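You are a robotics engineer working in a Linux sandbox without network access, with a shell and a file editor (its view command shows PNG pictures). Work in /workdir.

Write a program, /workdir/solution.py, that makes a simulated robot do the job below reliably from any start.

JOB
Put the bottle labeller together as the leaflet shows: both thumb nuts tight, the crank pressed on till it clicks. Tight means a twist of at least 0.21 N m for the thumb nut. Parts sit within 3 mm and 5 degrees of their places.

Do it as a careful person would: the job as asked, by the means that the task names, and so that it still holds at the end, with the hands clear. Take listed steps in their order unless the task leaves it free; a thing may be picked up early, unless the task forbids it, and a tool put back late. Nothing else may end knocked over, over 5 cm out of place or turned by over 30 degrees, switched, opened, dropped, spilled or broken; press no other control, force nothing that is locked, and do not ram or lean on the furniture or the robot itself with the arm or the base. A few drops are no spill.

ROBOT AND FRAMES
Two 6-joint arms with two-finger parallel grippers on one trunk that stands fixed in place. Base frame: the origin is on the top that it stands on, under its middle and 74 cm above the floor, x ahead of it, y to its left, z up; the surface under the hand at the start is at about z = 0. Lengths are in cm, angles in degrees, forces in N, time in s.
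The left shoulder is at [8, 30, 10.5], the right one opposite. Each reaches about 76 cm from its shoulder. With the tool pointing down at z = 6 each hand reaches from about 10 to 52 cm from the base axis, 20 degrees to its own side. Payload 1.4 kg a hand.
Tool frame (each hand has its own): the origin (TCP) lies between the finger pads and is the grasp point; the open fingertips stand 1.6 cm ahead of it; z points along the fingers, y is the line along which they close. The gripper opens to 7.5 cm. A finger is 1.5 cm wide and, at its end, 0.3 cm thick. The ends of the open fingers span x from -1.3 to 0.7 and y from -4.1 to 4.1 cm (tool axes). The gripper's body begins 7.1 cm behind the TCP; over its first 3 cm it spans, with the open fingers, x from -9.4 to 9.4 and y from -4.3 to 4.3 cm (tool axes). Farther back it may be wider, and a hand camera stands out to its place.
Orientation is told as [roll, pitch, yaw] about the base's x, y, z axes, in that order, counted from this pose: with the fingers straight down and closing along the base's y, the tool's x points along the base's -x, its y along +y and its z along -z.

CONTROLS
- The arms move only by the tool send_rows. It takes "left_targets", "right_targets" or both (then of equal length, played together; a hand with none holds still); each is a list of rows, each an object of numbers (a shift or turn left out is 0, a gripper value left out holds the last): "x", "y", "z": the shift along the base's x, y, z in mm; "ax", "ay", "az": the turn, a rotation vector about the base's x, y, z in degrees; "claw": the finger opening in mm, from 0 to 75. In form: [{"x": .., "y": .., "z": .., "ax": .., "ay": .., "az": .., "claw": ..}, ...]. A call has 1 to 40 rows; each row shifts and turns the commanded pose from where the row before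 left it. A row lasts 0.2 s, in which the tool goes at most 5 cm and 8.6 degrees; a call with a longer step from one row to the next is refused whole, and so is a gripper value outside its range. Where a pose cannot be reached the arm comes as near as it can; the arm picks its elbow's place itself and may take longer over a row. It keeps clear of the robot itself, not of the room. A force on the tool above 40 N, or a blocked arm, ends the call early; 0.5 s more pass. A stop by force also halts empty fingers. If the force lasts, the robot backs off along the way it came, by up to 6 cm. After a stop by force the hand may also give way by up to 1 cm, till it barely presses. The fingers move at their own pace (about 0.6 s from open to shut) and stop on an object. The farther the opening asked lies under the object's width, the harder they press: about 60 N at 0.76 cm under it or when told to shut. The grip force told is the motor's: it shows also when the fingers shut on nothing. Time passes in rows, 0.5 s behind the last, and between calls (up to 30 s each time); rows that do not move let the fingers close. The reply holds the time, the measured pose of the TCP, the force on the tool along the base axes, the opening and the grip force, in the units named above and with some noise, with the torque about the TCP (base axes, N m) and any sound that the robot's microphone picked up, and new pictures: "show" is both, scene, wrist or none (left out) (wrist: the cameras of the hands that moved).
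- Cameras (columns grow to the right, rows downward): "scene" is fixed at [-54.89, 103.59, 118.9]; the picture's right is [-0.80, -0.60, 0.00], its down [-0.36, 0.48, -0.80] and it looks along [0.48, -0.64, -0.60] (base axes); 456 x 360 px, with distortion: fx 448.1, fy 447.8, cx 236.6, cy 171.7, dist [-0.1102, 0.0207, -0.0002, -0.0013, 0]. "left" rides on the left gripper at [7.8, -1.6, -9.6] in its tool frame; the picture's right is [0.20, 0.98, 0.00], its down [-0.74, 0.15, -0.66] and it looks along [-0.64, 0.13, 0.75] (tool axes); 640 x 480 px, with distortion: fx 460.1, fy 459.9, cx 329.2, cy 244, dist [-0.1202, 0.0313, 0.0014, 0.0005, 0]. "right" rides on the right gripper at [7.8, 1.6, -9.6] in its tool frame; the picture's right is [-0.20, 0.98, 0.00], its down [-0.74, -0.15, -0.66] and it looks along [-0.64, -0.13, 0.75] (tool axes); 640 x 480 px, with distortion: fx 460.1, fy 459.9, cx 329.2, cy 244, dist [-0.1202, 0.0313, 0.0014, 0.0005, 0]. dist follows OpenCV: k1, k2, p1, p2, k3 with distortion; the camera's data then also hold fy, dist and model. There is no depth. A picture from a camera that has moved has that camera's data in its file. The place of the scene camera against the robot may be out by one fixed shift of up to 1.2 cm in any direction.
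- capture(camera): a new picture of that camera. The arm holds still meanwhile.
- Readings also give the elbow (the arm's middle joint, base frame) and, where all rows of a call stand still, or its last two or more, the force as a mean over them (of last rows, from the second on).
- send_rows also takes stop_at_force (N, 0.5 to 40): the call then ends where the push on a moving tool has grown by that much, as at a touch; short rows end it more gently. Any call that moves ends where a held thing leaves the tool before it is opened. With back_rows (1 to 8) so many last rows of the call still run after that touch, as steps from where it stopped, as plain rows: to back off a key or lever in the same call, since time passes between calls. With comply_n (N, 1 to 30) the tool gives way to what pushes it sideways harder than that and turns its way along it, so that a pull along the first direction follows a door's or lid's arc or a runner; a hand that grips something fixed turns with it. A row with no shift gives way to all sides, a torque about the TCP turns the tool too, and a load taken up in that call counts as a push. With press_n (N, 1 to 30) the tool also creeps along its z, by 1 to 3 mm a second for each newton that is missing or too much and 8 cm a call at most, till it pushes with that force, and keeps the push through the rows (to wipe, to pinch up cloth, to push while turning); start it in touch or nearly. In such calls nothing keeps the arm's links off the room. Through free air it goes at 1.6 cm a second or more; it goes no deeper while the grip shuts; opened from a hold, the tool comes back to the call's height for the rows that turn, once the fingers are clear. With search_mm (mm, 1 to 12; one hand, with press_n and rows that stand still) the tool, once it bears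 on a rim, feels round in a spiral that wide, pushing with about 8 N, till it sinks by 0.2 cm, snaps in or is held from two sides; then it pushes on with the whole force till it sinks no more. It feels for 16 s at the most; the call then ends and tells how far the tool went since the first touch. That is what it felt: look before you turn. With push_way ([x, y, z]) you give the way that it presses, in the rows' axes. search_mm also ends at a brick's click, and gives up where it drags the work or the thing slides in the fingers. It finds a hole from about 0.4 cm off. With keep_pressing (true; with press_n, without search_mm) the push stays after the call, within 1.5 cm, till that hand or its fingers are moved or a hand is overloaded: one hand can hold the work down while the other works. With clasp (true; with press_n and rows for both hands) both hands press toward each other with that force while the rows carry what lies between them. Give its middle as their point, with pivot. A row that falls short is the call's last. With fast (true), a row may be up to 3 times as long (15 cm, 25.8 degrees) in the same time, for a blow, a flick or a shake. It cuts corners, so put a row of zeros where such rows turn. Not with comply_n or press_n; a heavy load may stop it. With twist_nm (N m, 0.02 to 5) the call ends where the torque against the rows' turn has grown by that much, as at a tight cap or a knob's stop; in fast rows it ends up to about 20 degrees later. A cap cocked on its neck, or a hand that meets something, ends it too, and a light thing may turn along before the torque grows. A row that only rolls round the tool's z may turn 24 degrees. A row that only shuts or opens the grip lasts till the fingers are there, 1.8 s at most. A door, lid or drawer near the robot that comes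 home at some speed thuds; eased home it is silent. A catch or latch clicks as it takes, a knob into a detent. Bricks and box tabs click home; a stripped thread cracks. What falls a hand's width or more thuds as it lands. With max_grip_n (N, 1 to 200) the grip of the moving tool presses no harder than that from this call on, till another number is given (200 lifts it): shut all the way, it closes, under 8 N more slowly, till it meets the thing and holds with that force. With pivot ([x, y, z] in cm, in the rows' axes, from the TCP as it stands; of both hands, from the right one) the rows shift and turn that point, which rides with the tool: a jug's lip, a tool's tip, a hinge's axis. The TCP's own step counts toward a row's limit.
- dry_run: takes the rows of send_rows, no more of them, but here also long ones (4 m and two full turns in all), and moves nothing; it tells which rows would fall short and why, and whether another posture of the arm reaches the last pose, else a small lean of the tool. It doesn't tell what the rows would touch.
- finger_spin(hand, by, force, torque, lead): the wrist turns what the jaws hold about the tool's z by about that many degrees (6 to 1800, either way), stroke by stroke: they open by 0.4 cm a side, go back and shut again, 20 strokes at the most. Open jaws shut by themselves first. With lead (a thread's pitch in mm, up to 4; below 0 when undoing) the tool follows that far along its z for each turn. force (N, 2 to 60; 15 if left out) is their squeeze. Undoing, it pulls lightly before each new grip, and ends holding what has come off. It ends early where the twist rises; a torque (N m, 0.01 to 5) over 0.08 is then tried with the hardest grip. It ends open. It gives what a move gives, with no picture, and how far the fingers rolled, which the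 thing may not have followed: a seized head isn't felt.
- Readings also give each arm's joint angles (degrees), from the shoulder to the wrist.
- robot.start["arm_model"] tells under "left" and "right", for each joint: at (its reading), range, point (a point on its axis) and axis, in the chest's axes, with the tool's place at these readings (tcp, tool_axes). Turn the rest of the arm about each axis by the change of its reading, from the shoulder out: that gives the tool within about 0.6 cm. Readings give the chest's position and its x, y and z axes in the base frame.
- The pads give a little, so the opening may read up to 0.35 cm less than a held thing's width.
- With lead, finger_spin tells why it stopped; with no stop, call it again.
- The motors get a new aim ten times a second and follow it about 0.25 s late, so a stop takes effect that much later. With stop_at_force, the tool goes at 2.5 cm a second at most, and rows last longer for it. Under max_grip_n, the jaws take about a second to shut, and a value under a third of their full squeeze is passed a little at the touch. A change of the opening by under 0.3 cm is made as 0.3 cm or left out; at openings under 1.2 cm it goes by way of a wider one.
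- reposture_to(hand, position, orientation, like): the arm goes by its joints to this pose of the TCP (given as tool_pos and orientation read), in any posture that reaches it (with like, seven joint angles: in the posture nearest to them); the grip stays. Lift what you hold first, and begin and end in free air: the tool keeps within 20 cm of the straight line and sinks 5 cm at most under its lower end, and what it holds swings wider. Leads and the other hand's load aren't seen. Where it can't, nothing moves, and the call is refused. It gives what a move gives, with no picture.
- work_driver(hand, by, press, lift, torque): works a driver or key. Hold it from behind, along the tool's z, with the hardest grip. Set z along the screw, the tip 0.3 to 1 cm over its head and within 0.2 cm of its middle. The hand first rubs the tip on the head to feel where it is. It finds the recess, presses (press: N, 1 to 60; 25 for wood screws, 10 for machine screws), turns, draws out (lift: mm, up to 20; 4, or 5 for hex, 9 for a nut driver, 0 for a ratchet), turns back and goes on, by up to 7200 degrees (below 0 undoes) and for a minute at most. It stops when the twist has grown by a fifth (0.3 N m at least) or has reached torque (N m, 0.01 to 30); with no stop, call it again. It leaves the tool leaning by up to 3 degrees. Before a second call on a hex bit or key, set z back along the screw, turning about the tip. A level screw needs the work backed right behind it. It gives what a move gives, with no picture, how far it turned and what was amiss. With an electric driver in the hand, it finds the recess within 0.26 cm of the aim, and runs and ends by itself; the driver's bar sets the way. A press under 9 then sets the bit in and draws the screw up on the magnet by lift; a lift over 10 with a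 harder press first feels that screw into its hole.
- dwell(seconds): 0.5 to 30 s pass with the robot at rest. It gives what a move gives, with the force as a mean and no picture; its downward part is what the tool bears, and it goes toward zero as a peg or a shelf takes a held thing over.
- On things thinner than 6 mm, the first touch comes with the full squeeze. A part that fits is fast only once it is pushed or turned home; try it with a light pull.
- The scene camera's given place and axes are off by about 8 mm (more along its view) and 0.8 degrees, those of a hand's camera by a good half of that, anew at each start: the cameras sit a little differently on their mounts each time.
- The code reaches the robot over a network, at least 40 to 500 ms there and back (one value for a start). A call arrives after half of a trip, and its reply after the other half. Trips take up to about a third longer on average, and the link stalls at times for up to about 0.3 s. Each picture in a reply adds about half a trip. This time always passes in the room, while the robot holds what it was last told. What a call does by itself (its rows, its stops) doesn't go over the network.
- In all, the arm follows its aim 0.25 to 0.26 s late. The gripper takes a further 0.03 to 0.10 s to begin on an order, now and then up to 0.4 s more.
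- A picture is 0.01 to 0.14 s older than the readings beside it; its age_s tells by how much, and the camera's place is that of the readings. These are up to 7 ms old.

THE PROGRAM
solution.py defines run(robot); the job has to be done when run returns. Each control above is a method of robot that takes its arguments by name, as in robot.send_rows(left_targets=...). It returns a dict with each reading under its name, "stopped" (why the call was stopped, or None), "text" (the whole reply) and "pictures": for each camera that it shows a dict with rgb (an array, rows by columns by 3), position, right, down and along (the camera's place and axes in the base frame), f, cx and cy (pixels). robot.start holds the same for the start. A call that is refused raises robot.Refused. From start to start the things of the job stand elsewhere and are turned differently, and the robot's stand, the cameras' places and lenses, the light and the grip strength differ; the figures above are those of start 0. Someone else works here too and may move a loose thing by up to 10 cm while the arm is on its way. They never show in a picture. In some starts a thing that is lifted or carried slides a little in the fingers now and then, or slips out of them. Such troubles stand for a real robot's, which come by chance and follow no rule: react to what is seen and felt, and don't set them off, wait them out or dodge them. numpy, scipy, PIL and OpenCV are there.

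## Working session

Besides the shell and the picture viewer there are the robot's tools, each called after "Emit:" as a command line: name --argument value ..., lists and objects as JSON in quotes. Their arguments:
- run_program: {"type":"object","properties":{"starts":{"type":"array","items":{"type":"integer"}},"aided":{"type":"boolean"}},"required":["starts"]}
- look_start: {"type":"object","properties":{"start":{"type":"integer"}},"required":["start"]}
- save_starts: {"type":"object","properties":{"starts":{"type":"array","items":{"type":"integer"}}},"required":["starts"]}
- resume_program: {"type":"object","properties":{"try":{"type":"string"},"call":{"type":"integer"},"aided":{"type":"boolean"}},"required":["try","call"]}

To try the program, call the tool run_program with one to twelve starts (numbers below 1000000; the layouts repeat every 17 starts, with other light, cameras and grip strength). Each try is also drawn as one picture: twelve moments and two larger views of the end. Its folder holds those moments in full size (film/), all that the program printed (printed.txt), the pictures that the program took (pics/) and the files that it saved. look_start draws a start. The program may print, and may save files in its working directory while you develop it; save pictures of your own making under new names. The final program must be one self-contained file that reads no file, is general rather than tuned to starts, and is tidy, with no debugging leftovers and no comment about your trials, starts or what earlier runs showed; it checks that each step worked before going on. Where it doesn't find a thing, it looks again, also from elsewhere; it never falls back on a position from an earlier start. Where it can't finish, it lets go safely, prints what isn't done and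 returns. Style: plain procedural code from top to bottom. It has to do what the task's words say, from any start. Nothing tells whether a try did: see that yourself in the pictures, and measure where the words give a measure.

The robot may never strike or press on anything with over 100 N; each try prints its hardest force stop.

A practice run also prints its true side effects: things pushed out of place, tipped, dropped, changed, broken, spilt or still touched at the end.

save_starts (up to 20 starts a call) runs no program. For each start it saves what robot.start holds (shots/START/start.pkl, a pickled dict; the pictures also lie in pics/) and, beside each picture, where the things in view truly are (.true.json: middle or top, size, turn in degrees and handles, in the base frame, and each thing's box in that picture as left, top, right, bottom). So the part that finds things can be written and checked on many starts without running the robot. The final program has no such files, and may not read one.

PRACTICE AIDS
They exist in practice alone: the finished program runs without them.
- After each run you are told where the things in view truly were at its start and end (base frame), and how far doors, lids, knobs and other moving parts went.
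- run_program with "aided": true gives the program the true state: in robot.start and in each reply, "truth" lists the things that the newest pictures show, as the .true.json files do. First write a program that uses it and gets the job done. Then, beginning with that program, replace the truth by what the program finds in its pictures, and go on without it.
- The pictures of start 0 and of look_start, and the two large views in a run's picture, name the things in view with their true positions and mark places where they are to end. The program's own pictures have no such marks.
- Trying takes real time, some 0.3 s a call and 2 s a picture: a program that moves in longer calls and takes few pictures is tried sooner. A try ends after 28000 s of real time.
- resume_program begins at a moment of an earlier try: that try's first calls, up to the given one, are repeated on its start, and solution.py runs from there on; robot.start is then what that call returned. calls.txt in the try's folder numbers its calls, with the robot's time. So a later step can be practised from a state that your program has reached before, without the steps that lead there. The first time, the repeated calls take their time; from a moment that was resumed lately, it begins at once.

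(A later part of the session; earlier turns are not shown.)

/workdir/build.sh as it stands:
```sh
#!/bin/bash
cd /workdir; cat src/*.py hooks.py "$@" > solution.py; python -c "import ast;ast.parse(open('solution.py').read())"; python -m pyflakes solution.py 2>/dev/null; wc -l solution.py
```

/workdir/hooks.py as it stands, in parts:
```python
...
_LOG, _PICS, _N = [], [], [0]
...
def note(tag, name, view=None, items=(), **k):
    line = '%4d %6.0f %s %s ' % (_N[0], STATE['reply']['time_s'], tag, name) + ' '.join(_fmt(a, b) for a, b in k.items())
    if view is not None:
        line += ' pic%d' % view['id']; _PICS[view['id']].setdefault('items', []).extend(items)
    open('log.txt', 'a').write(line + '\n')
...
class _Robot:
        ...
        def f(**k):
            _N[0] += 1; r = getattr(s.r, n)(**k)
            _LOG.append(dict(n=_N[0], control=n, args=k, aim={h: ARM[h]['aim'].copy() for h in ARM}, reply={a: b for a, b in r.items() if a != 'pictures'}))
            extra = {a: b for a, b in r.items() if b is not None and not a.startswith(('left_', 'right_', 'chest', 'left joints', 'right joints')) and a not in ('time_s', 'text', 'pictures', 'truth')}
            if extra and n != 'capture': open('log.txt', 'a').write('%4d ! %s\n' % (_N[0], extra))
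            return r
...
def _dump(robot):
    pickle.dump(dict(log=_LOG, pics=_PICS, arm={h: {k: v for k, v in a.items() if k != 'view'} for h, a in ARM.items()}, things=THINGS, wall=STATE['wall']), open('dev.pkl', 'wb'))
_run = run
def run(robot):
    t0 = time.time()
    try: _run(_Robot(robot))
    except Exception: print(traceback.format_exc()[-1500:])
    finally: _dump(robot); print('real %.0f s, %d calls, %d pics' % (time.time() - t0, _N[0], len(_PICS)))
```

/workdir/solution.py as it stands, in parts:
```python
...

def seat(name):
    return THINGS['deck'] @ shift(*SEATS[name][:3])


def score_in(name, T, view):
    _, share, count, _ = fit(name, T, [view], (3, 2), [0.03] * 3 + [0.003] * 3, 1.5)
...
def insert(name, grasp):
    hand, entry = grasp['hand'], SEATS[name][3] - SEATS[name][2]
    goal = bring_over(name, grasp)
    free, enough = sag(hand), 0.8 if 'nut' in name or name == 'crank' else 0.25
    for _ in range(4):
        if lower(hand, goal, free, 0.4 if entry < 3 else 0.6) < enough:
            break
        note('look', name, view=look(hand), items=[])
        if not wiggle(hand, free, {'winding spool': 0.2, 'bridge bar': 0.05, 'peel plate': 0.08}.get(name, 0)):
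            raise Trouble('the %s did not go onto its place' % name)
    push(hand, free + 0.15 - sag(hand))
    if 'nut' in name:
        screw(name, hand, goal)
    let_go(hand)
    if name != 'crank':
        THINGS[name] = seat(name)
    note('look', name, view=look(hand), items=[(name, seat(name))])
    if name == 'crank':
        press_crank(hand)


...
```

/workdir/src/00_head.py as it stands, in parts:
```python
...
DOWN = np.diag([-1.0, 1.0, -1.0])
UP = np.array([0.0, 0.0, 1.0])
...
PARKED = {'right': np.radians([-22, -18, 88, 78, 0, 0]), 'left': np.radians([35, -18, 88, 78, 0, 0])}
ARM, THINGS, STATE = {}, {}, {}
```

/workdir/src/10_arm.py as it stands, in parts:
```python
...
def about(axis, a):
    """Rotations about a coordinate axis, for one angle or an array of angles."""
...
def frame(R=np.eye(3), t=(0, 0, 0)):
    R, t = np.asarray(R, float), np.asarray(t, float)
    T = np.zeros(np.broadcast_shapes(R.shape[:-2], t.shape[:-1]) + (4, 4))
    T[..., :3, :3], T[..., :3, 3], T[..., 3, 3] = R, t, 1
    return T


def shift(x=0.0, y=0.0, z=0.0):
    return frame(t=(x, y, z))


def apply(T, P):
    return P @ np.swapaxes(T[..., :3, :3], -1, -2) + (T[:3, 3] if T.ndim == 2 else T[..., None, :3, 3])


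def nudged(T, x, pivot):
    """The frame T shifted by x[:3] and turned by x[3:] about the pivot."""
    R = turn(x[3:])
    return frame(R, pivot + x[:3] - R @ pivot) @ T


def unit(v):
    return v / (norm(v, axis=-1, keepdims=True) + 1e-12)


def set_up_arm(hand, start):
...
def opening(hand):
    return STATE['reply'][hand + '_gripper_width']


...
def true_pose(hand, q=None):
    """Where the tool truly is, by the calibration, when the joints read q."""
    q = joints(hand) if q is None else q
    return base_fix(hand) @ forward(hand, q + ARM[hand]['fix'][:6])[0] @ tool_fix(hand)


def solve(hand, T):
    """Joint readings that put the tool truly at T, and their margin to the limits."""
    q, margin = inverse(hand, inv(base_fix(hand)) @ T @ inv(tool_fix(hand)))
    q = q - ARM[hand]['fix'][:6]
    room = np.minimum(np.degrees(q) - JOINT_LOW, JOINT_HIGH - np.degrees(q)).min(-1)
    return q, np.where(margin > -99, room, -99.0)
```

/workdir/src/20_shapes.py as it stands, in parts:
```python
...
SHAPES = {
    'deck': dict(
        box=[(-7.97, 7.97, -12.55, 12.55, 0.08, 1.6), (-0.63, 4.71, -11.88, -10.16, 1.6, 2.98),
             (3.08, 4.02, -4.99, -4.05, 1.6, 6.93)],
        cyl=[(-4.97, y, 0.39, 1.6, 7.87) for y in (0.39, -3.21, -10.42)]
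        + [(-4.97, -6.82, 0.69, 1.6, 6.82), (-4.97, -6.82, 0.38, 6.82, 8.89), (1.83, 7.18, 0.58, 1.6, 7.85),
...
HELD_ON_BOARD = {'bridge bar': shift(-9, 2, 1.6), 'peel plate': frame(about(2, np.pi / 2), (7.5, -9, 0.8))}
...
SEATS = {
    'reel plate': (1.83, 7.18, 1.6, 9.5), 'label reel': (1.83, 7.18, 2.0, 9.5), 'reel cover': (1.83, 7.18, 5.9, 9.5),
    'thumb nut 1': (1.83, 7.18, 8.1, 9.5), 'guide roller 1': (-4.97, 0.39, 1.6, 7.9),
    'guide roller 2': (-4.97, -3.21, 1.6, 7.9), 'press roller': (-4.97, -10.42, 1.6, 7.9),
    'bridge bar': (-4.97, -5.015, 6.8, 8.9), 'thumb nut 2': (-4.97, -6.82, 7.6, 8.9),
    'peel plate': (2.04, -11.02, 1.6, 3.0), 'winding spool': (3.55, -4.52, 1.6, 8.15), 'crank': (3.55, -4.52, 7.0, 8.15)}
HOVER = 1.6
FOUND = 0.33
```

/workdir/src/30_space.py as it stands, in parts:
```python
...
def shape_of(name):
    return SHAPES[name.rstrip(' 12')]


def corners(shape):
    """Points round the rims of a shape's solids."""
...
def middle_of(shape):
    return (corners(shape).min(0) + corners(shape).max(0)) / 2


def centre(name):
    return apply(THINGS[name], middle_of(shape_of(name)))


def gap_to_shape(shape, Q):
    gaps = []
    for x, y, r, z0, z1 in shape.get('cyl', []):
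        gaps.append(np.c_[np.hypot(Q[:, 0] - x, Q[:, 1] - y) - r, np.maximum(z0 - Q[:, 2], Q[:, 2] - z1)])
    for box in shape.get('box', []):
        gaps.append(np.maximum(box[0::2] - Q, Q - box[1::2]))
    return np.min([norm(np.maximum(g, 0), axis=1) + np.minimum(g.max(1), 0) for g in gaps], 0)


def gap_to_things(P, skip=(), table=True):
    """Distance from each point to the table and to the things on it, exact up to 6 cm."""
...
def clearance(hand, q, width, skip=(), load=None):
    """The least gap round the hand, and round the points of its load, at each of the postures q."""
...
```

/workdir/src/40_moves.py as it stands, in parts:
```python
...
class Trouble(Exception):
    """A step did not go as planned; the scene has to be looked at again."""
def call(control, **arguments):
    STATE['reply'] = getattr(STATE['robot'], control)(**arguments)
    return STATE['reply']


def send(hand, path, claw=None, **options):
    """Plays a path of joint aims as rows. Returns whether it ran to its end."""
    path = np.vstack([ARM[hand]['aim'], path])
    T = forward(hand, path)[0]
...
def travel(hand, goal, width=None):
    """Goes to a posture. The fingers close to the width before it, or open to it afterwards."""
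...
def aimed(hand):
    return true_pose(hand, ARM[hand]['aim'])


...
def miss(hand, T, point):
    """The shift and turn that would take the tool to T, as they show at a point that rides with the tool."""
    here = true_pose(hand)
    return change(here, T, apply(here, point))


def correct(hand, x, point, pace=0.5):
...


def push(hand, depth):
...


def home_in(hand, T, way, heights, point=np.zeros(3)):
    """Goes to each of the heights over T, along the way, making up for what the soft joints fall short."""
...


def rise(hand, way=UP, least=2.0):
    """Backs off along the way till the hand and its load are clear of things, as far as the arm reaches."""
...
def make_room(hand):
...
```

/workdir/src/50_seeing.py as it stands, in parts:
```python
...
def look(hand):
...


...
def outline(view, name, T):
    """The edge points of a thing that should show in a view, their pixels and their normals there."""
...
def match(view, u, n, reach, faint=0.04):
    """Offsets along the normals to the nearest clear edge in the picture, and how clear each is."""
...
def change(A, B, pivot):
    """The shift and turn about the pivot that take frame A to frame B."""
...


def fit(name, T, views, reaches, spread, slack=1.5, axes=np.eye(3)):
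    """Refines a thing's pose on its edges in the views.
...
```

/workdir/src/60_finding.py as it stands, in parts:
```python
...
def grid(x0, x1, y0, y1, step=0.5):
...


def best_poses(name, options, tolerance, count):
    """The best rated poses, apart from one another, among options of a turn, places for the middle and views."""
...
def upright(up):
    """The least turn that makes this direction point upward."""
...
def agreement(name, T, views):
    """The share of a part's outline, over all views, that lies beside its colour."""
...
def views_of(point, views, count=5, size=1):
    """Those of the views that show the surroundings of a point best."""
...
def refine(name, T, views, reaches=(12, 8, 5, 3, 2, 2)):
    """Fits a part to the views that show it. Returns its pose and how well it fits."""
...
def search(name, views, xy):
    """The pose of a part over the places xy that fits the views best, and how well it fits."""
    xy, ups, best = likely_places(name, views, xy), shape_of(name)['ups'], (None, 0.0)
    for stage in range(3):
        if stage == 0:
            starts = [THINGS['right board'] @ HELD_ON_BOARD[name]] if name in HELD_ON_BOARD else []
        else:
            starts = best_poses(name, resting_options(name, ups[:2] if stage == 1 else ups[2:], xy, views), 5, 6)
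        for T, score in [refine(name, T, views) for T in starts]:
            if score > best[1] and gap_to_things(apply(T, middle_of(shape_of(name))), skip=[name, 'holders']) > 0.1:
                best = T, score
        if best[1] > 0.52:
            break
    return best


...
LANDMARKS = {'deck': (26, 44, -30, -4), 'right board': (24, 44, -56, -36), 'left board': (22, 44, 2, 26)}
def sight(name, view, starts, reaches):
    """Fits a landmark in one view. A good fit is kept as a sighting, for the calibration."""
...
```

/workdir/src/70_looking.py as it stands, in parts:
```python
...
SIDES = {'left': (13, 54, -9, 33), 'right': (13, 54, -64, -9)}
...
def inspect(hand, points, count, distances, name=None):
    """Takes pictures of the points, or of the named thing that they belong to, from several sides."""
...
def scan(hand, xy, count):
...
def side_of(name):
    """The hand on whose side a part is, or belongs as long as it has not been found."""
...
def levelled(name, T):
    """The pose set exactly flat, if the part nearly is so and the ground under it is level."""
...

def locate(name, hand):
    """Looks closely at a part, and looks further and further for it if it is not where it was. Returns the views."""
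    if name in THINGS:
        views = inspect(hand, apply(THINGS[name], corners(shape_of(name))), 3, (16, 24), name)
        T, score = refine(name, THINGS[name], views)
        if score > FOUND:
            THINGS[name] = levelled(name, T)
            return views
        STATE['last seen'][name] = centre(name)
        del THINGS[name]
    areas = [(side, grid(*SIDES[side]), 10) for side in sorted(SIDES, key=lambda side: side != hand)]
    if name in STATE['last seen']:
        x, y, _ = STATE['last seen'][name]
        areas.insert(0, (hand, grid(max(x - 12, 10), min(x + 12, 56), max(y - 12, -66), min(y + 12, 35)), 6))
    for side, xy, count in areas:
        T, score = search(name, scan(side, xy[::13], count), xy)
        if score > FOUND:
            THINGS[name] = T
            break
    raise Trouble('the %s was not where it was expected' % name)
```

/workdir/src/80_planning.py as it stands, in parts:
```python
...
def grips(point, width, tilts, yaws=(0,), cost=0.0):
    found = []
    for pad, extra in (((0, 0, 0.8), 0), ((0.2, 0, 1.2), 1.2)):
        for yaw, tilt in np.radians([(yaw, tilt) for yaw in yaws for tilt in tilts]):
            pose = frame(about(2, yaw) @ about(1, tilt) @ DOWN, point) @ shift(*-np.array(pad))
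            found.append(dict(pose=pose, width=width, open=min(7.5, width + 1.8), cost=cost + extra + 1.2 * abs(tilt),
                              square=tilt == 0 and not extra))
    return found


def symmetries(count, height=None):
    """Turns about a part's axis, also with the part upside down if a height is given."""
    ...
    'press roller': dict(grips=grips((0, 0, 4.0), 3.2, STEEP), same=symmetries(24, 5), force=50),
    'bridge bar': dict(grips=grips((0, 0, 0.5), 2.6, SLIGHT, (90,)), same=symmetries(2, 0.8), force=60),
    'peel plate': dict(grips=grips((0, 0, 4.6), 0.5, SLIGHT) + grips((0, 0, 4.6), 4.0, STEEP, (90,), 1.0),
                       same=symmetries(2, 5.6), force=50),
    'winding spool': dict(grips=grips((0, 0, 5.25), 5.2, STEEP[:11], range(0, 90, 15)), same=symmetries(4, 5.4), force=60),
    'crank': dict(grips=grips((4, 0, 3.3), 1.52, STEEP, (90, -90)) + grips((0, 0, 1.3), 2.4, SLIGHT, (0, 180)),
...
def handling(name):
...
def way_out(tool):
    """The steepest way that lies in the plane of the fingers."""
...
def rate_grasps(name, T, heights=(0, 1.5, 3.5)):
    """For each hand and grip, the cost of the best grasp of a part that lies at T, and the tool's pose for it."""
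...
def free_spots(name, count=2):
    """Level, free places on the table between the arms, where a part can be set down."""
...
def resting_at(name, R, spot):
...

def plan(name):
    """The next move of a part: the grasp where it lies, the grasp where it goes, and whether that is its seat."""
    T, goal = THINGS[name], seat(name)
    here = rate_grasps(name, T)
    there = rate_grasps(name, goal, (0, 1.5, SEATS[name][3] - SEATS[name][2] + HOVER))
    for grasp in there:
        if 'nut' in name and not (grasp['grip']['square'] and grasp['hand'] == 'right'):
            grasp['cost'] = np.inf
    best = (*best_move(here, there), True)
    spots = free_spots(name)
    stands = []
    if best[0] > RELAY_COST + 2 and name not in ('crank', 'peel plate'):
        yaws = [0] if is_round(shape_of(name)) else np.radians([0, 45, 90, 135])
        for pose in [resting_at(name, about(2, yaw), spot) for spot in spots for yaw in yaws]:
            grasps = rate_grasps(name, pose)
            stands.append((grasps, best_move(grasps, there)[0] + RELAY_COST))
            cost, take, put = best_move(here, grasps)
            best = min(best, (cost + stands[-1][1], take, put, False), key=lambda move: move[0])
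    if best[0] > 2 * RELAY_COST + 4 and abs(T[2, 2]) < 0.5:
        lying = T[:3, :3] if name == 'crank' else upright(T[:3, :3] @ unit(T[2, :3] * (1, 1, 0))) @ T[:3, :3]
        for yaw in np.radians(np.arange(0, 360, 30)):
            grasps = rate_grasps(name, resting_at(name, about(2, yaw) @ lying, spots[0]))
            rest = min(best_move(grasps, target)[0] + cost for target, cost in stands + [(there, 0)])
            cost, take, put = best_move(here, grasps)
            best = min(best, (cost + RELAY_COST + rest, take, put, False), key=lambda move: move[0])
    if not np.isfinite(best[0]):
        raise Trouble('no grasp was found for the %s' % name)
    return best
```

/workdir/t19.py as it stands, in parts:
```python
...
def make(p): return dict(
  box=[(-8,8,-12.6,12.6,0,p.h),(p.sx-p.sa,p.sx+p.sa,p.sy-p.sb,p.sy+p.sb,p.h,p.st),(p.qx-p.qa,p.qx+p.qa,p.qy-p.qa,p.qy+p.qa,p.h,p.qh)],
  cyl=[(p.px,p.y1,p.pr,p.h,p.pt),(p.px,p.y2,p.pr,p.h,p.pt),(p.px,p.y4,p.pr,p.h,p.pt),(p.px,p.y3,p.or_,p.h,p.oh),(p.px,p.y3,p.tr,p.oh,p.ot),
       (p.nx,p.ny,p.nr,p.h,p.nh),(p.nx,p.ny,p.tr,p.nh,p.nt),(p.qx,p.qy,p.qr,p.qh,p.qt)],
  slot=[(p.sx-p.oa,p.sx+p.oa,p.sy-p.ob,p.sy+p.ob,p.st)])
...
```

```bash
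cd /workdir && cp -r src /workdir/src_v1 && python - <<'E'
import re
p='src/70_looking.py'; s=open(p).read()
i=s.index('def locate(name, hand):')
s=s[:i]+'''def turned_to_bore(name, T, views):
    """The spool's pose, turned about its axis so that its square bore fits the views."""
    turns, clear = frame(about(2, np.radians(np.arange(-45, 45, 3)))), np.zeros(30)
    for view in views if name == 'winding spool' else ():
        own = fit(name, T, [view], (4, 2), [0.1] * 3 + [0.002] * 3, 0.01)[0]
        for i, pose in enumerate(own @ turns):
            P, u, n = outline(view, name, pose)
            inner = norm(apply(inv(pose), P)[:, :2], axis=1) < 1
            if inner.any():
                off, weight = match(view, u[inner], n[inner], 4)
                clear[i] += weight @ np.exp(-0.5 * (off / 1.2) ** 2)
    note('bore', name, clear=clear) if clear.any() else None
    return T @ turns[(clear + np.roll(clear, 1) + np.roll(clear, -1)).argmax()] if clear.any() else T


def move_landmark(name, T):
    """Puts a landmark at T, together with what it carries."""
    plate, before = SHAPES[name]['box'][0], THINGS[name]
    for other in THINGS:
        x, y, _ = apply(inv(before), centre(other))
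        if other == name or other not in LANDMARKS and abs(x) < plate[1] and abs(y) < plate[3]:
            THINGS[other] = T @ inv(before) @ THINGS[other]


def follow(name, views):
    """Updates the place of a landmark. Returns False if the views show that it is no longer there."""
    T, share, count, _ = fit(name, THINGS[name], views, (14, 9, 6, 4, 3, 2), [0.3, 0.3, 0.1, 1e-4, 1e-4, 0.015])
    note('follow', name, share=share, count=count, moved=change(THINGS[name], T, centre(name))) if count > 150 else None
    if count > 150 and share > 0.4 and (name == 'deck' or norm(T[:3, 3] - THINGS[name][:3, 3]) > 0.5):
        move_landmark(name, T)
    return count < 150 or share > 0.3


def find_again(name):
    """Looks for a landmark that has been moved."""
    x, y, z = centre(name)
    views = scan('left' if y > 0 else 'right', grid(x - 16, x + 16, y - 18, y + 18, 3), 7)
    xy, views = grid(x - 12, x + 12, y - 12, y + 12, 0.7), views_of(centre(name), views, 5, 10)
    options = [(about(2, yaw) @ THINGS[name][:3, :3], np.c_[xy, np.full(len(xy), z)], views)
               for yaw in np.radians(np.arange(-45, 46, 3))]
    fits = [fit(name, T, views, (14, 9, 6, 4, 3, 2), [1, 1, 0.05, 1e-4, 1e-4, 0.05])
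            for T in [THINGS[name]] + best_poses(name, options, 7, 5)]
    T, share, _, _ = max(fits, key=lambda found: found[1])
    note('again', name, share=share, moved=change(THINGS[name], T, centre(name)))
    if share < 0.35:
        raise Trouble('the %s was not found again' % name)
    move_landmark(name, T)


def look_for(name, hand):
    """Searches round where a part was last seen, and then all over the table."""
    areas = [(side, grid(*SIDES[side]), 10) for side in sorted(SIDES, key=lambda side: side != hand)]
    if name in STATE['last seen']:
        x, y, _ = STATE['last seen'][name]
        areas.insert(0, (hand, grid(max(x - 13, 8), min(x + 13, 58), max(y - 13, -68), min(y + 13, 38)), 7))
    for side, xy, count in areas:
        T, score = search(name, scan(side, xy[::13], count), xy)
        note('search', name, score=score, at=None if T is None else T[:3, 3])
        if score > FOUND:
            THINGS[name] = T
            return
    raise Trouble('the %s was not found' % name)


def locate(name, hand):
    """Looks closely at a part, and searches for it if it is not where it was."""
    for _ in range(3):
        if name not in THINGS:
            look_for(name, hand)
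            hand = side_of(name)
        views = inspect(hand, apply(THINGS[name], corners(shape_of(name))), 3, (16, 24), name)
        moved = [landmark for landmark in LANDMARKS if not follow(landmark, views)]
        for landmark in moved:
            find_again(landmark)
        T, score = refine(name, THINGS[name], views)
        note('locate', name, score=score, moved=change(THINGS[name], T, centre(name)), view=views[0], items=[(name, T)])
        if score > FOUND:
            THINGS[name] = turned_to_bore(name, levelled(name, T), views)
            return
        if not moved:
            STATE['last seen'][name] = centre(name)
            del THINGS[name]
    raise Trouble('the %s could not be seen clearly' % name)
'''
open(p,'w').write(s)

p='src/60_finding.py'; s=open(p).read()
s=s.replace('''            starts = [THINGS['right board'] @ HELD_ON_BOARD[name]] if name in HELD_ON_BOARD else []
''','''            starts = [THINGS['right board'] @ HELD_ON_BOARD[name]] if name in HELD_ON_BOARD else []
            starts += [shift(z=z) @ seat(name) for z in (0, 0.7)] if name in STATE['last seen'] else []
''')
s=s.replace('''gap_to_things(apply(T, middle_of(shape_of(name))), skip=[name, 'holders']) > 0.1:''','''gap_to_things(apply(T, middle_of(shape_of(name))), [name, 'holders', 'deck']) > 0.1:''')
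open(p,'w').write(s)

p='src/30_space.py'; s=open(p).read()
s=s.replace('''def gap_to_shape(''','''def seat(name):
    return THINGS['deck'] @ shift(*SEATS[name][:3])


def gap_to_shape(''',1)
open(p,'w').write(s)

p='src/40_moves.py'; s=open(p).read()
s=s.replace('''    STATE['reply'] = getattr(STATE['robot'], control)(**arguments)
    return STATE['reply']
''','''    try:
        STATE['reply'] = getattr(STATE['robot'], control)(**arguments)
    except STATE['robot'].Refused as refusal:
        raise Trouble('a move was refused: %s' % refusal)
    STATE['clicked'] |= 'click' in STATE['reply']['text']
    return STATE['reply']
''')
open(p,'w').write(s)

p='src/80_planning.py'; s=open(p).read()
s=s.replace('''def plan(name):''','''def nut_stroke(name):
    """The right tool's poses on a seated nut, along the longest turn that the arm can make."""
    grip = handling(name)['grips'][0]
    tools = seat(name) @ frame(about(2, -np.radians(np.arange(0, 720, 6)))) @ grip['pose']
    q, margin = solve('right', frame(t=np.outer((0, 3), UP))[:, None] @ tools)
    free = (margin.min(0) > 6) & (clearance('right', q[0], grip['open'], [name, 'deck', 'reel cover', 'bridge bar']) > 0.3)
    stroke = max(np.split(tools, np.flatnonzero(~free)), key=len)[1:]
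    if len(stroke) < 10:
        raise Trouble('the right hand has no room to turn the %s' % name)
    return stroke


def plan(name):''')
s=s.replace('''    for grasp in there:
        if 'nut' in name and not (grasp['grip']['square'] and grasp['hand'] == 'right'):
            grasp['cost'] = np.inf
''','''    if 'nut' in name:
        stroke = nut_stroke(name)
        for grasp in there:
            square = grasp['grip'] is handling(name)['grips'][0] and grasp['hand'] == 'right'
            grasp.update(cost=0 if square else np.inf, tool=stroke[len(stroke) // 2])
''')
s=s.replace('''cost=cost + extra + 1.2 * abs(tilt),
                              square=tilt == 0 and not extra))''','''cost=cost + extra + 1.2 * abs(tilt)))''')
open(p,'w').write(s)
E
cat > src/85_handling.py <<'E'


# ---------------------------------------------------------------- handling parts

def score_in(name, T, view):
    _, share, count, _ = fit(name, T, [view], (3, 2), [0.03] * 3 + [0.003] * 3, 1.5)
    return share * agreement(name, T, [view]) if count > 15 else None


def grips_width(hand, width):
    return -min(0.7, 0.8 * width) < opening(hand) - width < 0.4


def is_holding(hand):
    return bool(ARM[hand]['load']) and grips_width(hand, ARM[hand]['load']['grip']['width'])


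def held_pose(hand):
    return true_pose(hand) @ ARM[hand]['load']['pose']


def shut(hand, force):
    send(hand, [ARM[hand]['aim']] * 5, claw=0, max_grip_n=force)


def release(hand, width):
    send(hand, [ARM[hand]['aim']] * 3, claw=width, max_grip_n=200)


def approach(name, hand, tool, width):
    """Brings the hand near its pose at a part and takes a last look. Returns that pose, put right."""
    on_part, way = inv(THINGS[name]) @ tool, way_out(tool)
    make_room(hand)
    travel(hand, solve(hand, shift(*3.5 * way) @ tool)[0], width)
    home_in(hand, tool, way, (3.0, 2.6))
    view = look(hand)
    T = fit(name, THINGS[name], [view], (20, 14, 9, 6, 4, 3, 2), [0.5, 0.5, 0.04, 0.01, 0.01, 0.01], 0.01,
            view['T'][:3, :3])[0]
    score = score_in(name, T, view)
    note('approach', name, score=score, moved=change(THINGS[name], T, centre(name)), view=view, items=[(name, T)])
    if score is not None and score < 0.25:
        raise Trouble('the %s is no longer where it was' % name)
    THINGS[name] = levelled(name, T)
    return THINGS[name] @ on_part


def take(name, grasp):
    """Grasps a part where it lies and lifts it."""
    hand, grip = grasp['hand'], grasp['grip']
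    tool = approach(name, hand, grasp['tool'], grip['open'])
    home_in(hand, tool, way_out(tool), (2.1, 1.6, 1.0, 0.4, 0.1, 0))
    shut(hand, handling(name)['force'])
    off = (inv(true_pose(hand)) @ tool)[:3, 3] * (1, 0, 1)
    note('closed', name, width=opening(hand), off=off, force=STATE['reply'][hand + '_finger_force'])
    if not grips_width(hand, grip['width']):
        raise Trouble('the fingers missed the %s' % name)
    ARM[hand]['load'] = dict(name=name, grip=grip, pose=shift(*off) @ inv(grip['pose']))
    STATE['last seen'][name] = centre(name)
    del THINGS[name]
    rise(hand)


def see_load(hand, view):
    """Finds how the part sits in the fingers, where it may have slid or turned."""
    load, tool = ARM[hand]['load'], view['tool']
    if not is_holding(hand):
        raise Trouble('the %s has slipped out of the fingers' % load['name'])
    sink = unit(tool[2, :3] * (-1, 0, -1))
    slips = [np.zeros(6)] + [np.r_[far * sink, 0, 0, 0] for far in (-0.5, 0.5, 1.0)] \
        + [np.r_[0, 0, 0, 0, angle, 0] for angle in (-0.3, -0.15, 0.15, 0.3)]
    fits = [fit(load['name'], tool @ nudged(load['pose'], slip, np.array([0, 0, 0.8])), [view], (14, 9, 6, 4, 3, 2),
                [0.1, 0.05, 0.1, 0.01, 0.03, 0.01], 0.01, tool[:3, :3]) for slip in slips]
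    T, share, count, _ = fits[np.argmax([found[1] - 0.06 * slip.any() for found, slip in zip(fits, slips)])]
    note('load', load['name'], share=share, count=count, all=np.array([f[1] for f in fits]), moved=change(load['pose'], inv(tool) @ T, load['pose'][:3, 3]), view=view, items=[(load['name'], T)])
    if share > 0.35:
        load['pose'] = inv(tool) @ turned_to_bore(load['name'], T, [view])


def see_deck(view):
    """The deck's pose as it shows from here."""
    T, share, count, _ = fit('deck', THINGS['deck'], [view], (14, 9, 6, 4, 3, 2), [0.3, 0.3, 0.1, 0.004, 0.004, 0.01], 0.01)
    note('deck', 'deck', share=share, count=count, moved=change(THINGS['deck'], T, centre('deck')), view=view, items=[('deck', T)])
    if count > 80 and share < 0.3:
        STATE['deck lost'] = True
        raise Trouble('the deck is no longer where it was')
    return T


def sag(hand):
    """How far the aim lies under the tool; this is what makes the tool press."""
    return true_pose(hand)[2, 3] - aimed(hand)[2, 3]


def bearing(hand):
    return STATE['reply'][hand + '_force'][2]


def height_over(hand, T):
    return held_pose(hand)[2, 3] - T[2, 3]


def lower(hand, T, step):
    """Lowers the held part towards the pose T till it bears on something. Returns how high over T it is then."""
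    free = sag(hand)
    while not (sag(hand) > free + 0.4 and bearing(hand) > 3.5 or sag(hand) > free + 1.3 or height_over(hand, T) < -0.6):
        if height_over(hand, T) < 0.1 and (bearing(hand) > 2 or sag(hand) > free + 0.8):
            break
        push(hand, step if bearing(hand) < 2 and height_over(hand, T) > step else 0.3)
        note('lower', '', height=height_over(hand, T), sag=sag(hand) - free, miss=miss(hand, T @ inv(ARM[hand]['load']['pose']), ARM[hand]['load']['pose'][:3, 3]), force=np.array(STATE['reply'][hand + '_force']))
    return height_over(hand, T)


def ease_off(hand):
    """Takes the push off what the hand bears on."""
    for _ in range(4):
        if bearing(hand) > 2.5:
            push(hand, -min(0.1 * bearing(hand), 1.5))


def wiggle(hand, twist):
    """Rubs the held part round in growing circles on what it bears on. Returns whether it sank."""
    start, before = aimed(hand), true_pose(hand)
    point = apply(start, ARM[hand]['load']['pose'][:3, 3])
    for radius in (0.25, 0.4, 0.55, 0.7):
        a = np.linspace(0, 2 * np.pi, 15)
        moves = np.c_[radius * np.cos(a), radius * np.sin(a), 0 * a, 0 * a, 0 * a, twist * np.sin(2 * a)]
        q, margin = solve(hand, np.array([nudged(start, x, point) for x in moves] + [start]))
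        if margin.min() < -1.5 or not send(hand, q):
            raise Trouble('the %s hand was stopped' % hand)
        went = change(before, true_pose(hand), point)
        note('wiggle', '', radius=radius, went=went, force=np.array(STATE['reply'][hand + '_force']))
        if went[2] < -0.15:
            correct(hand, went * (1, 1, 0, 0, 0, 1), ARM[hand]['load']['pose'][:3, 3])
            return True
    return False


def let_go(hand):
    load = ARM[hand]['load']
    ease_off(hand)
    THINGS[load['name']], ARM[hand]['load'] = held_pose(hand), None
    release(hand, load['grip']['open'])
    rise(hand, way_out(aimed(hand)), 3.0)


def set_down(grasp):
    """Sets the held part down on the table."""
    hand, load = grasp['hand'], ARM[grasp['hand']]['load']
    rest = grasp['tool'] @ inv(grasp['grip']['pose'])
    travel(hand, solve(hand, shift(z=2.5) @ grasp['tool'])[0])
    see_load(hand, look(hand))
    home_in(hand, rest @ inv(load['pose']), UP, (1.8, 1.2, 0.6), load['pose'][:3, 3])
    lower(hand, rest, 0.4)
    let_go(hand)


def bring_over(name, grasp):
    """Brings the held part just over its pin, by sight. Returns the pose of its seat."""
    hand, entry = grasp['hand'], SEATS[name][3] - SEATS[name][2]
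    load = ARM[hand]['load']
    on_deck = inv(THINGS['deck']) @ grasp['tool'] @ inv(grasp['grip']['pose'])
    goal = THINGS['deck'] @ on_deck
    travel(hand, solve(hand, shift(z=entry + HOVER) @ grasp['tool'])[0])
    for heights in ((1.4, 1.2), (1.0, 0.8)):
        home_in(hand, goal @ inv(load['pose']), UP, entry + np.array(heights), load['pose'][:3, 3])
        view = look(hand)
        see_load(hand, view)
        goal = see_deck(view) @ on_deck
    for height in (0.65, 0.5, 0.35, 0.25, 0.2, 0.15):
        x = miss(hand, goal @ inv(load['pose']), load['pose'][:3, 3]) + (0, 0, entry, 0, 0, 0)
        note('over', name, miss=x)
        if height < 0.3 and norm(x[:2]) < 0.05 or x[2] > -0.1:
            break
        correct(hand, np.r_[0.8 * x[:2], np.clip(x[2] + height, -0.3, -0.05), 0.5 * x[3:]], load['pose'][:3, 3])
    return goal


def insert(name, grasp):
    """Puts the held part on its pin and lowers it as far as it goes."""
    hand, entry = grasp['hand'], SEATS[name][3] - SEATS[name][2]
    enough = entry - 0.3 if 'nut' in name or name == 'crank' else 0.25
    STATE['clicked'] = False
    for _ in range(3):
        goal = bring_over(name, grasp)
        for _ in range(4):
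            if lower(hand, goal, 0.4 if entry < 3 else 0.6) < enough:
                if 'nut' in name:
                    stroke = nut_stroke(name)
                    turn_nut(true_pose(hand)[:3, 3], 6, len(stroke) // 2 - 1, twist_nm=0.2)
                return let_go(hand)
            note('look', name, view=look(hand), items=[])
            if not wiggle(hand, handling(name).get('twist', 0.12)):
                break
        ease_off(hand)
        rise(hand)
    raise Trouble('the %s did not go onto its place' % name)


# ---------------------------------------------------------------- nuts and crank

def turn_nut(point, step, rows, **options):
    """Turns the right hand clockwise about an upright axis, so many degrees a row. Returns whether the twist stopped it."""
    start, turns = aimed('right'), np.radians(step) * np.arange(1, rows + 1)
    poses = [nudged(start, np.r_[0, 0, -LEAD * a / (2 * np.pi), 0, 0, -a], point) for a in turns]
    q, margin = solve('right', np.array(poses))
    before = true_pose('right')
    ran = send('right', q[:np.argmin(np.r_[margin > 1, False])], **options)
    note('turn', '', ran=ran, went=change(before, true_pose('right'), point), moment=np.array(STATE['reply']['right_moment']), force=np.array(STATE['reply']['right_force']), width=opening('right'))
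    if not ran and 'torque' not in (STATE['reply']['stopped'] or ''):
        raise Trouble('the right hand was stopped while it turned a nut')
    return not ran


def screw(name):
    """Runs a nut down its thread, stroke by stroke, and tightens it."""
    hand, grip = 'right', handling(name)['grips'][0]
    stroke = shift(z=0.25) @ nut_stroke(name)
    first = approach(name, hand, shift(*THINGS[name][:3, 3] - seat(name)[:3, 3]) @ stroke[0], grip['width'] + 1.4)
    stroke = shift(*(first - stroke[0])[:2, 3]) @ stroke
    home_in(hand, stroke[0], UP, (2.1, 1.5, 0.9, 0.4))
    seated = False
    for _ in range(16):
        home_in(hand, stroke[0], UP, (0.1, 0))
        shut(hand, 40 if seated else 8)
        if not grips_width(hand, grip['width']):
            raise Trouble('the fingers missed the %s' % name)
        if seated and turn_nut(stroke[0, :3, 3], 1.5, 40, twist_nm=TIGHT):
            STATE['fastened'].add(name)
            break
        if not seated:
            push(hand, 0.15)
        seated = not seated and turn_nut(stroke[0, :3, 3], 6, len(stroke) - 1, twist_nm=0.2)
        release(hand, grip['width'] + 1.4)
        at = np.argmax([np.trace(tool[:3, :3].T @ aimed(hand)[:3, :3]) for tool in stroke])
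        back = shift(*miss(hand, aimed(hand), np.zeros(3))[:3]) @ stroke[at::-1]
        if not send(hand, solve(hand, back)[0]):
            raise Trouble('the right hand was stopped beside the %s' % name)
    release(hand, grip['width'] + 1.4)
    THINGS[name] = seat(name)
    rise(hand, UP, 3.0)


def press_crank():
    """Presses the crank's hub down with the shut fingers, till it clicks."""
    name, hand = 'crank', 'right'
    tools = THINGS[name] @ frame(about(2, np.radians(np.arange(0, 360, 15))) @ DOWN, (0, 0, 1.9)) @ shift(-0.2, 0, -1.6)
    tools[:, :3, :3] = about(2, np.arctan2(-tools[:, 1, 0], -tools[:, 0, 0])) @ DOWN
    q, margin = solve(hand, frame(t=np.outer((0, 3.5, -3.5), UP))[:, None] @ tools)
    merit = np.minimum(margin.min(0), 15) / 10 + np.minimum(clearance(hand, solve(hand, shift(z=1) @ tools)[0], 0.3), 0.8)
    tool = approach(name, hand, tools[merit.argmax()], 0.01)
    home_in(hand, tool, UP, (2.0, 1.4, 0.9, 0.5, 0.3))
    free = sag(hand)
    while not STATE['clicked'] and bearing(hand) < 33 and sag(hand) < free + 6:
        push(hand, 0.4)
        off = miss(hand, tool, np.array([0, 0, 1.6]))
        note('press', name, miss=off, sag=sag(hand) - free, force=np.array(STATE['reply'][hand + '_force']))
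        if norm(off[:2]) > 0.9 or off[2] > 1.3:
            break
    if STATE['clicked']:
        STATE['fastened'].add(name)
    push(hand, free - sag(hand))
    rise(hand)


# ---------------------------------------------------------------- the job

def off_seat(name, T):
    """How far a part's middle is beside and over where it belongs, and how far the part leans."""
    off = apply(inv(seat(name)) @ T, middle_of(shape_of(name))) - middle_of(shape_of(name))
    return norm(off[:2]), off[2], np.arccos(min(1, abs(T[2, 2])))


def is_on_pin(name, T):
    beside, over, lean = off_seat(name, T)
    return beside < 0.5 and over < SEATS[name][3] - SEATS[name][2] - 0.1 and lean < 0.2


def is_done(name):
    beside, over, lean = off_seat(name, THINGS[name])
    note('check', name, beside=beside, over=over, lean=np.degrees(lean))
    fast = name in STATE['fastened'] or not ('nut' in name or name == 'crank')
    return fast and beside < 0.3 and abs(over) < 0.3 and lean < np.radians(7)


def mount(name):
    """Takes a part to its seat, by way of the table if it has to be gripped anew, and sees that it sits there."""
    if STATE.pop('deck lost', False):
        find_again('deck')
    hand = side_of(name)
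    for _ in range(7):
        locate(name, hand)
        if is_done(name):
            THINGS[name] = seat(name)
            return
        hand = 'right'
        if 'nut' in name and is_on_pin(name, THINGS[name]):
            screw(name)
        elif name == 'crank' and is_on_pin(name, THINGS[name]):
            press_crank()
        else:
            _, source, target, final = plan(name)
            note('plan', name, hand=source['hand'], final=final, costs=np.array([source['cost'], target['cost'], source['grip']['cost']]), tilts=np.degrees(np.arccos(-0.99999 * np.array([source['tool'][2, 2], target['tool'][2, 2]]))), at=centre(name))
            take(name, source)
            if final:
                insert(name, target)
                hand = source['hand']
            else:
                set_down(target)
    raise Trouble('the %s does not come to sit in its place' % name)


def put_aside(hand):
    """Sets the held part down on a free spot, upright or else as it hangs."""
    load, R = ARM[hand]['load'], held_pose(hand)[:3, :3]
    rise(hand)
    grasps = [grasp for spot in free_spots(load['name'], 3) for way in (upright(R[:, 2] * np.sign(R[2, 2])) @ R, R)
              for grasp in rate_grasps(load['name'], resting_at(load['name'], way, spot))
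              if grasp['hand'] == hand and grasp['grip'] is load['grip'] and np.isfinite(grasp['cost'])]
    if not grasps:
        raise Trouble('no place was found to set the %s down' % load['name'])
    set_down(grasps[0])


def free_hand(hand, attempt):
    """Empties a hand and lifts it clear. A part that is on its pin is left there."""
    load = ARM[hand]['load']
    if not is_holding(hand):
        if load:
            STATE['last seen'][load['name']], ARM[hand]['load'] = held_pose(hand)[:3, 3], None
        release(hand, opening(hand) + 1.5)
        rise(hand, way_out(aimed(hand)))
    elif is_on_pin(load['name'], held_pose(hand)):
        let_go(hand)
    elif attempt < 2:
        put_aside(hand)
    else:
        lower(hand, np.eye(4), 0.6)
        let_go(hand)


def recover():
    for hand in ARM:
        for attempt in range(4):
            try:
                free_hand(hand, attempt)
                break
            except Trouble as trouble:
                print(trouble)


def managed(step, attempts, *arguments):
    """Tries a step again after each trouble. Returns whether it got done."""
    for _ in range(attempts):
        try:
            step(*arguments)
            return True
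        except Trouble as trouble:
            print(trouble)
            note('trouble', '', text=str(trouble) + ' | ' + str(STATE['reply']['stopped']))
            recover()
    return False


def run(robot):
    STATE.update({'robot': robot, 'reply': robot.start, 'wall': -58.5, 'unseen height': 9.5, 'sightings': [],
                  'last seen': {}, 'fastened': set(), 'clicked': False})
    for hand in PARKED:
        set_up_arm(hand, robot.start)
    left = list(SEATS)
    if managed(survey, 2):
        while left and managed(mount, 5, left[0]):
            left.pop(0)
    for hand in ARM:
        managed(park, 2, hand)
    print('Not in place: ' + ', '.join(left) if left else 'The labeller is put together.')
E
python - <<'E'
p='/workdir/src/20_shapes.py'; s=open(p).read()
s=s.replace("HOVER = 1.6\n","HOVER = 1.6\nLEAD = 0.125\nTIGHT = 0.33\n"); open(p,'w').write(s)
p='/workdir/src/80_planning.py'; s=open(p).read()
s=s.replace("same=symmetries(2, 0.8), force=60)","same=symmetries(2, 0.8), force=60, twist=0.03)")
s=s.replace("same=symmetries(2, 5.6), force=50)","same=symmetries(2, 5.6), force=50, twist=0.05)")
s=s.replace("same=symmetries(4, 5.4), force=60)","same=symmetries(4, 5.4), force=60, twist=0.2)")
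open(p,'w').write(s)
p='/workdir/hooks.py'; s=open(p).read()
s=s.replace("_run = run\n",'''_SNAP, _RESUME = {}, None
_mount = mount
def _state():
    return pickle.dumps(dict(arm={h: {k: ({a: b for a, b in v.items() if a in ('hand', 'f', 'c', 'width', 'load', 'q', 'inside', 'T', 'tool')} if k == 'view' else v) for k, v in a.items()} for h, a in ARM.items()},
        things=THINGS, state={k: v for k, v in STATE.items() if k not in ('robot', 'reply', 'sightings')}))
def mount(name):
    if not any(a['load'] for a in ARM.values()): _SNAP[name, _N[0]] = _state()
    note('mount', name, real=time.time() - _T0[0]); _dump(None)
    _mount(name)
_T0 = [0]
def _resumed(robot):
    import zlib, base64
    name, n, blob = _RESUME; S = pickle.loads(zlib.decompress(base64.b64decode(blob))); _N[0] = n
    ARM.update(S['arm']); THINGS.update(S['things']); STATE.update(S['state'], robot=robot, reply=robot.start)
    left = list(SEATS)[list(SEATS).index(name):]
    left = [n for n in left if n not in globals().get('_SKIP', ())][:globals().get('_COUNT', 99)]
    while left and managed(mount, globals().get('_TRIES', 5), left[0]): left.pop(0)
    for hand in ARM: managed(park, 2, hand)
    print('left', left)
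_run = run
''')
s=s.replace("    t0 = time.time()\n    try: _run(_Robot(robot))","    t0 = _T0[0] = time.time()\n    try: (_resumed if _RESUME else _run)(_Robot(robot))")
s=s.replace("things=THINGS, wall=STATE['wall'])","things=THINGS, wall=STATE['wall'], snap=_SNAP)")
open(p,'w').write(s)
open('/workdir/resume.py','w').write('''import sys,pickle,zlib,base64,subprocess
run,name=sys.argv[1:3]; extra=sys.argv[3:]
S=pickle.load(open(f'/workdir/runs/{run}/dev.pkl','rb'))['snap']
key=[k for k in S if k[0]==name or str(k[1])==name][0]
open('/tmp/res.py','w').write('_RESUME = %r\\n'%((key[0],key[1],base64.b64encode(zlib.compress(S[key])).decode()),)+'\\n'.join(extra)+'\\n')
subprocess.run(['./build.sh','/tmp/res.py']); print('resume at call',key)
''')
E
./build.sh; head -5 runs/010_start14/calls.txt; tail -3 runs/010_start14/calls.txt; python layouts.py | head -60
```

```text
1761 solution.py
1 5.2 s send_rows
2 5.2 s capture
3 9.1 s send_rows
4 9.1 s capture
5 13.2 s send_rows
489 837.1 s send_rows
490 837.9 s send_rows
491 842.7 s send_rows
0 | crank 46,-58,1.5 T94 y-98 ; guide 34,-34,3.3 ; guide 48,-41,2.5 ; reel 25,25,3.1 ; press 24,-55,3.3 ; cover 45,12,1.9 ; plate 48,26,1.8 T8 y-165 ; nut 39,28,1.2 T48 y111 ; spool 35,-43,3.5
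1 | crank 39,-44,1.8 T90 y-130 ; guide 18,-54,1.1 T90 y-80 ; guide 36,-32,3.3 ; reel 25,24,3.1 ; press 27,-54,3.3 ; cover 42,11,1.9 ; plate 40,24,1.9 ; nut 28,8,1.5 ; spool 48,-54,3.5
2 | crank 33,-53,1.8 T90 y-145 ; guide 26,-55,3.3 ; guide 32,-34,3.3 ; press 50,-45,1.5 T90 y88 ; plate 47,26,1.9 T9 y-145 ; nut 26,10,1.5 ; nut 36,25,1.5 ; spool 33,-45,3.5
3 | crank 32,-40,1.8 T90 y-179 ; guide 34,-29,2.5 T44 y111 ; guide 46,-55,3.3 ; reel 25,18,3.1 ; press 38,-55,3.3 ; cover 43,6,1.9 ; plate 42,28,1.9 T9 y-16 ; nut 23,4,1.5 ; nut 28,3,1.5 ; spool 49,-38,3.2 T12 y39
4 | crank 45,-34,1.8 T90 y59 ; guide 41,-29,2.0 T64 y-123 ; reel 28,26,3.1 ; press 42,-41,3.3 ; cover 34,7,1.9 ; plate 47,27,1.8 T8 y167 ; nut 21,8,1.5 ; nut 28,16,1.5 ; spool 26,-56,3.5
5 | crank 43,-52,1.8 T86 y-9 ; green roll-on bottle 54,15,-23.2 ; orange ball cup 45,24,-26.2 ; press 31,-52,3.3 ; purple ball cup 45,15,-26.2 ; purple roll-on bottle 54,24,-23.2 ; cover 20,5,1.5 T16 y-10 ; plate 42,23,1.8 T8 y-45 ; nut 26,23,0.8 T11 y0 ; spool 37,-41,3.5
6 | crank 36,-52,1.8 T90 y65 ; guide 27,-42,3.3 ; guide 48,-40,2.5 ; reel 21,26,3.1 ; press 33,-38,3.3 ; cover 39,8,1.9 ; plate 42,20,1.9 ; nut 21,5,1.5 ; nut 30,6,1.5 ; spool 41,-37,3.5
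7 | crank 36,-44,1.8 T90 y60 ; guide 26,-54,3.3 ; guide 31,-29,2.0 T64 y-143 ; reel 22,8,3.1 ; press 36,-60,1.6 T91 y0 ; cover 22,24,1.9 ; plate 39,28,1.9 ; nut 29,11,1.5 ; nut 33,6,1.5 ; spool 42,-38,3.5
8 | crank 43,-41,1.8 T90 y133 ; guide 25,-54,3.3 ; guide 36,-29,2.4 T49 y9 ; reel 26,26,3.1 ; press 17,-50,1.5 T90 y-84 ; cover 42,12,1.9 ; plate 37,26,1.9 ; nut 27,17,1.5 ; nut 29,12,1.5 ; spool 49,-50,3.3 T14 y180
9 | crank 40,-31,1.4 T90 y-6 ; guide 29,-38,3.3 ; guide 51,-41,1.1 T90 y-89 ; reel 22,20,3.1 ; press 37,-51,3.3 ; cover 41,9,1.9 ; plate 40,26,1.8 T8 y-129 ; nut 28,13,1.5 ; nut 31,8,1.5 ; spool 40,-38,3.5
10 | crank 38,-50,1.8 T90 y-48 ; guide 17,-42,1.1 T90 y-89 ; guide 28,-29,2.1 T61 y-7 ; reel 23,13,3.1 ; press 31,-51,3.3 ; cover 46,6,1.9 ; plate 39,23,1.9 ; nut 26,1,1.2 T48 y44 ; nut 34,0,1.1 T46 y-70 ; spool 49,-36,3.2 T13 y40
11 | crank 45,-49,1.5 T90 y9 ; guide 31,-52,3.3 ; guide 48,-55,1.1 T90 y96 ; press 29,-58,3.3 ; cover 41,-1,1.9 ; plate 22,11,1.9 ; nut 29,-1,1.5 ; spool 42,-38,3.5
12 | crank 41,-42,1.8 T90 y-139 ; guide 33,-38,3.3 ; guide 36,-58,2.5 ; reel 22,23,2.8 T13 y94 ; press 30,-52,3.3 ; cover 44,12,1.9 ; plate 42,25,1.9 ; nut 21,7,0.7 ; nut 32,6,1.5 ; spool 41,-33,3.5
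13 | crank 35,-55,1.8 T90 y-49 ; guide 22,-34,1.1 T90 y-177 ; guide 44,-55,3.3 ; reel 34,22,2.9 T14 y8 ; press 23,-60,3.3 ; cover 37,-1,1.9 ; plate 46,22,1.8 T9 y174 ; nut 24,8,1.5 ; nut 47,9,1.5 ; spool 39,-38,3.5
14 | crank 34,-45,1.8 T90 y170 ; guide 27,-56,3.3 ; guide 34,-55,3.3 ; reel 25,25,3.1 ; press 46,-50,3.3 ; cover 36,8,1.9 ; plate 43,20,1.9 ; nut 28,11,1.5 ; nut 48,10,0.7 ; spool 44,-41,3.5
15 | crank 26,-55,1.5 T89 y-94 ; guide 37,-34,3.3 ; guide 37,-44,3.3 ; reel 24,3,3.1 ; press 43,-60,1.5 T90 y-16 ; cover 36,5,1.9 ; plate 40,26,1.8 T8 y135 ; nut 20,14,1.5 ; nut 21,26,0.8 T11 y-119 ; spool 44,-36,3.5
16 | crank 38,-42,1.8 T90 y-171 ; guide 30,-44,3.3 ; guide 37,-36,3.3 ; reel 26,27,3.1 ; press 36,-54,3.3 ; plate 42,24,1.9 ; nut 21,4,1.1 T42 y-159 ; nut 27,2,1.2 T49 y170 ; spool 25,-56,3.5
```

Emit:
run_program --starts '[14,1]'

```text
start 14: the program ran to its end; ended at 3100 s after 1726 calls; force stops 0; side effects: none; picture: runs/011_start14/film.png
truly, at the start (base frame, cm): reel plate middle [43.4, 20.3, 1.9], turned 79.0 degrees; label reel middle [24.7, 25.3, 3.1], turned 174.0 degrees; reel cover middle [36.5, 8.0, 1.9], turned -105.0 degrees; guide roller middle [26.9, -55.6, 3.3], turned -175.0 degrees; guide roller middle [33.8, -54.6, 3.3], turned 93.0 degrees; press roller middle [45.8, -49.6, 3.3], turned -24.0 degrees; bridge bar middle [25.6, -42.3, 2.0], turned -89.0 degrees; peel plate middle [42.3, -53.1, 3.6], turned -89.0 degrees; winding spool middle [44.4, -40.9, 3.5], turned -134.0 degrees; thumb nut middle [27.8, 11.0, 1.5], turned -129.0 degrees; thumb nut middle [48.5, 10.1, 0.7], turned 5.0 degrees; crank middle [34.0, -44.7, 1.8], turned 170.0 degrees; parts board middle [31.7, 16.5, 0.4], turned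 -105.0 degrees; parts board middle [34.7, -44.2, 1.1], turned -89.0 degrees; leaflet middle [61.3, -7.2, 13.3], turned -90.0 degrees
truly, at the end (base frame, cm): reel plate middle [36.6, -7.8, 2.7], turned 79.0 degrees; label reel middle [36.6, -7.9, 4.2], turned -146.0 degrees; reel cover middle [36.6, -7.8, 7.0], turned -123.0 degrees; guide roller middle [29.7, -18.1, 4.1], turned 48.0 degrees; guide roller middle [29.7, -14.5, 4.1], turned -106.0 degrees; press roller middle [29.6, -25.3, 4.1], turned 79.0 degrees; bridge bar middle [29.6, -19.9, 7.2], turned 89.0 degrees; peel plate middle [19.3, -7.1, 0.3], turned -8.0 degrees; winding spool middle [44.4, -40.9, 3.5], turned -134.0 degrees; thumb nut middle [36.6, -7.8, 8.8], turned 151.0 degrees; thumb nut middle [29.6, -21.7, 8.3], turned -19.0 degrees; crank middle [34.0, -44.7, 1.8], turned 170.0 degrees; parts board middle [34.6, -44.2, 1.1], turned -89.0 degrees; labeller deck middle [34.7, -15.0, 4.8], turned -91.0 degrees; parts board middle [31.7, 16.5, 0.4], turned -105.0 degrees
the label reel is no longer where it was
the left hand was stopped on its way
the right hand was stopped
the guide roller 1 did not go onto its place
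the right hand was stopped while it turned a nut
the right hand was stopped while it turned a nut
the deck is no longer where it was
no place was found to set the peel plate down
no place was found to set the peel plate down
the peel plate did not go onto its place
no grasp was found for the peel plate
no grasp was found for the peel plate
no grasp was found for the peel plate
Not in place: peel plate, winding spool, crank
real 1649 s, 1726 calls, 274 pics

start 1: the program ran to its end; ended at 2683 s after 1419 calls; force stops 0; side effects: none; picture: runs/011_start1/film.png
truly, at the start (base frame, cm): reel plate middle [39.8, 24.0, 1.9], turned -81.0 degrees; label reel middle [25.0, 23.7, 3.1], turned -122.0 degrees; reel cover middle [42.5, 11.1, 1.9], turned -81.0 degrees; guide roller middle [18.3, -53.5, 1.1], turned -80.0 degrees; guide roller middle [36.4, -32.2, 3.3], turned 90.0 degrees; press roller middle [27.1, -54.3, 3.3], turned -102.0 degrees; bridge bar middle [24.8, -44.0, 2.0], turned -84.0 degrees; peel plate middle [42.3, -53.4, 3.6], turned -84.0 degrees; winding spool middle [47.6, -54.2, 3.5], turned -34.0 degrees; thumb nut middle [28.5, 7.6, 1.5], turned -121.0 degrees; crank middle [38.6, -43.6, 1.8], turned -130.0 degrees; parts board middle [34.7, 16.9, 0.4], turned -81.0 degrees; parts board middle [33.9, -45.1, 1.1], turned -84.0 degrees
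truly, at the end (base frame, cm): reel plate middle [36.3, -7.9, 2.7], turned -97.0 degrees; label reel middle [36.3, -7.9, 4.2], turned 147.0 degrees; reel cover middle [36.3, -7.9, 7.0], turned -97.0 degrees; guide roller middle [29.6, -18.2, 4.1], turned -149.0 degrees; guide roller middle [29.5, -14.6, 4.1], turned 163.0 degrees; press roller middle [29.4, -25.4, 4.1], turned 168.0 degrees; bridge bar middle [29.5, -20.0, 7.2], turned 89.0 degrees; peel plate middle [36.6, -26.0, 4.5], turned 0.0 degrees; winding spool middle [38.0, -19.5, 4.3], turned 89.0 degrees; thumb nut middle [36.3, -7.8, 8.8], turned -149.0 degrees; thumb nut middle [29.5, -21.8, 8.3], turned -180.0 degrees; crank middle [38.5, -43.5, 1.8], turned -130.0 degrees; parts board middle [33.9, -45.1, 1.1], turned -84.0 degrees; labeller deck middle [34.5, -15.0, 4.8], turned -90.0 degrees; parts board middle [34.7, 16.9, 0.4], turned -81.0 degrees; leaflet middle [61.9, -15.6, 13.3], turned -89.0 degrees
the guide roller 1 did not go onto its place
the right hand was stopped on its way
the right hand was stopped while it turned a nut
no grasp was found for the crank
no grasp was found for the crank
no grasp was found for the crank
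no grasp was found for the crank
no grasp was found for the crank
Not in place: crank
real 1373 s, 1419 calls, 223 pics
```

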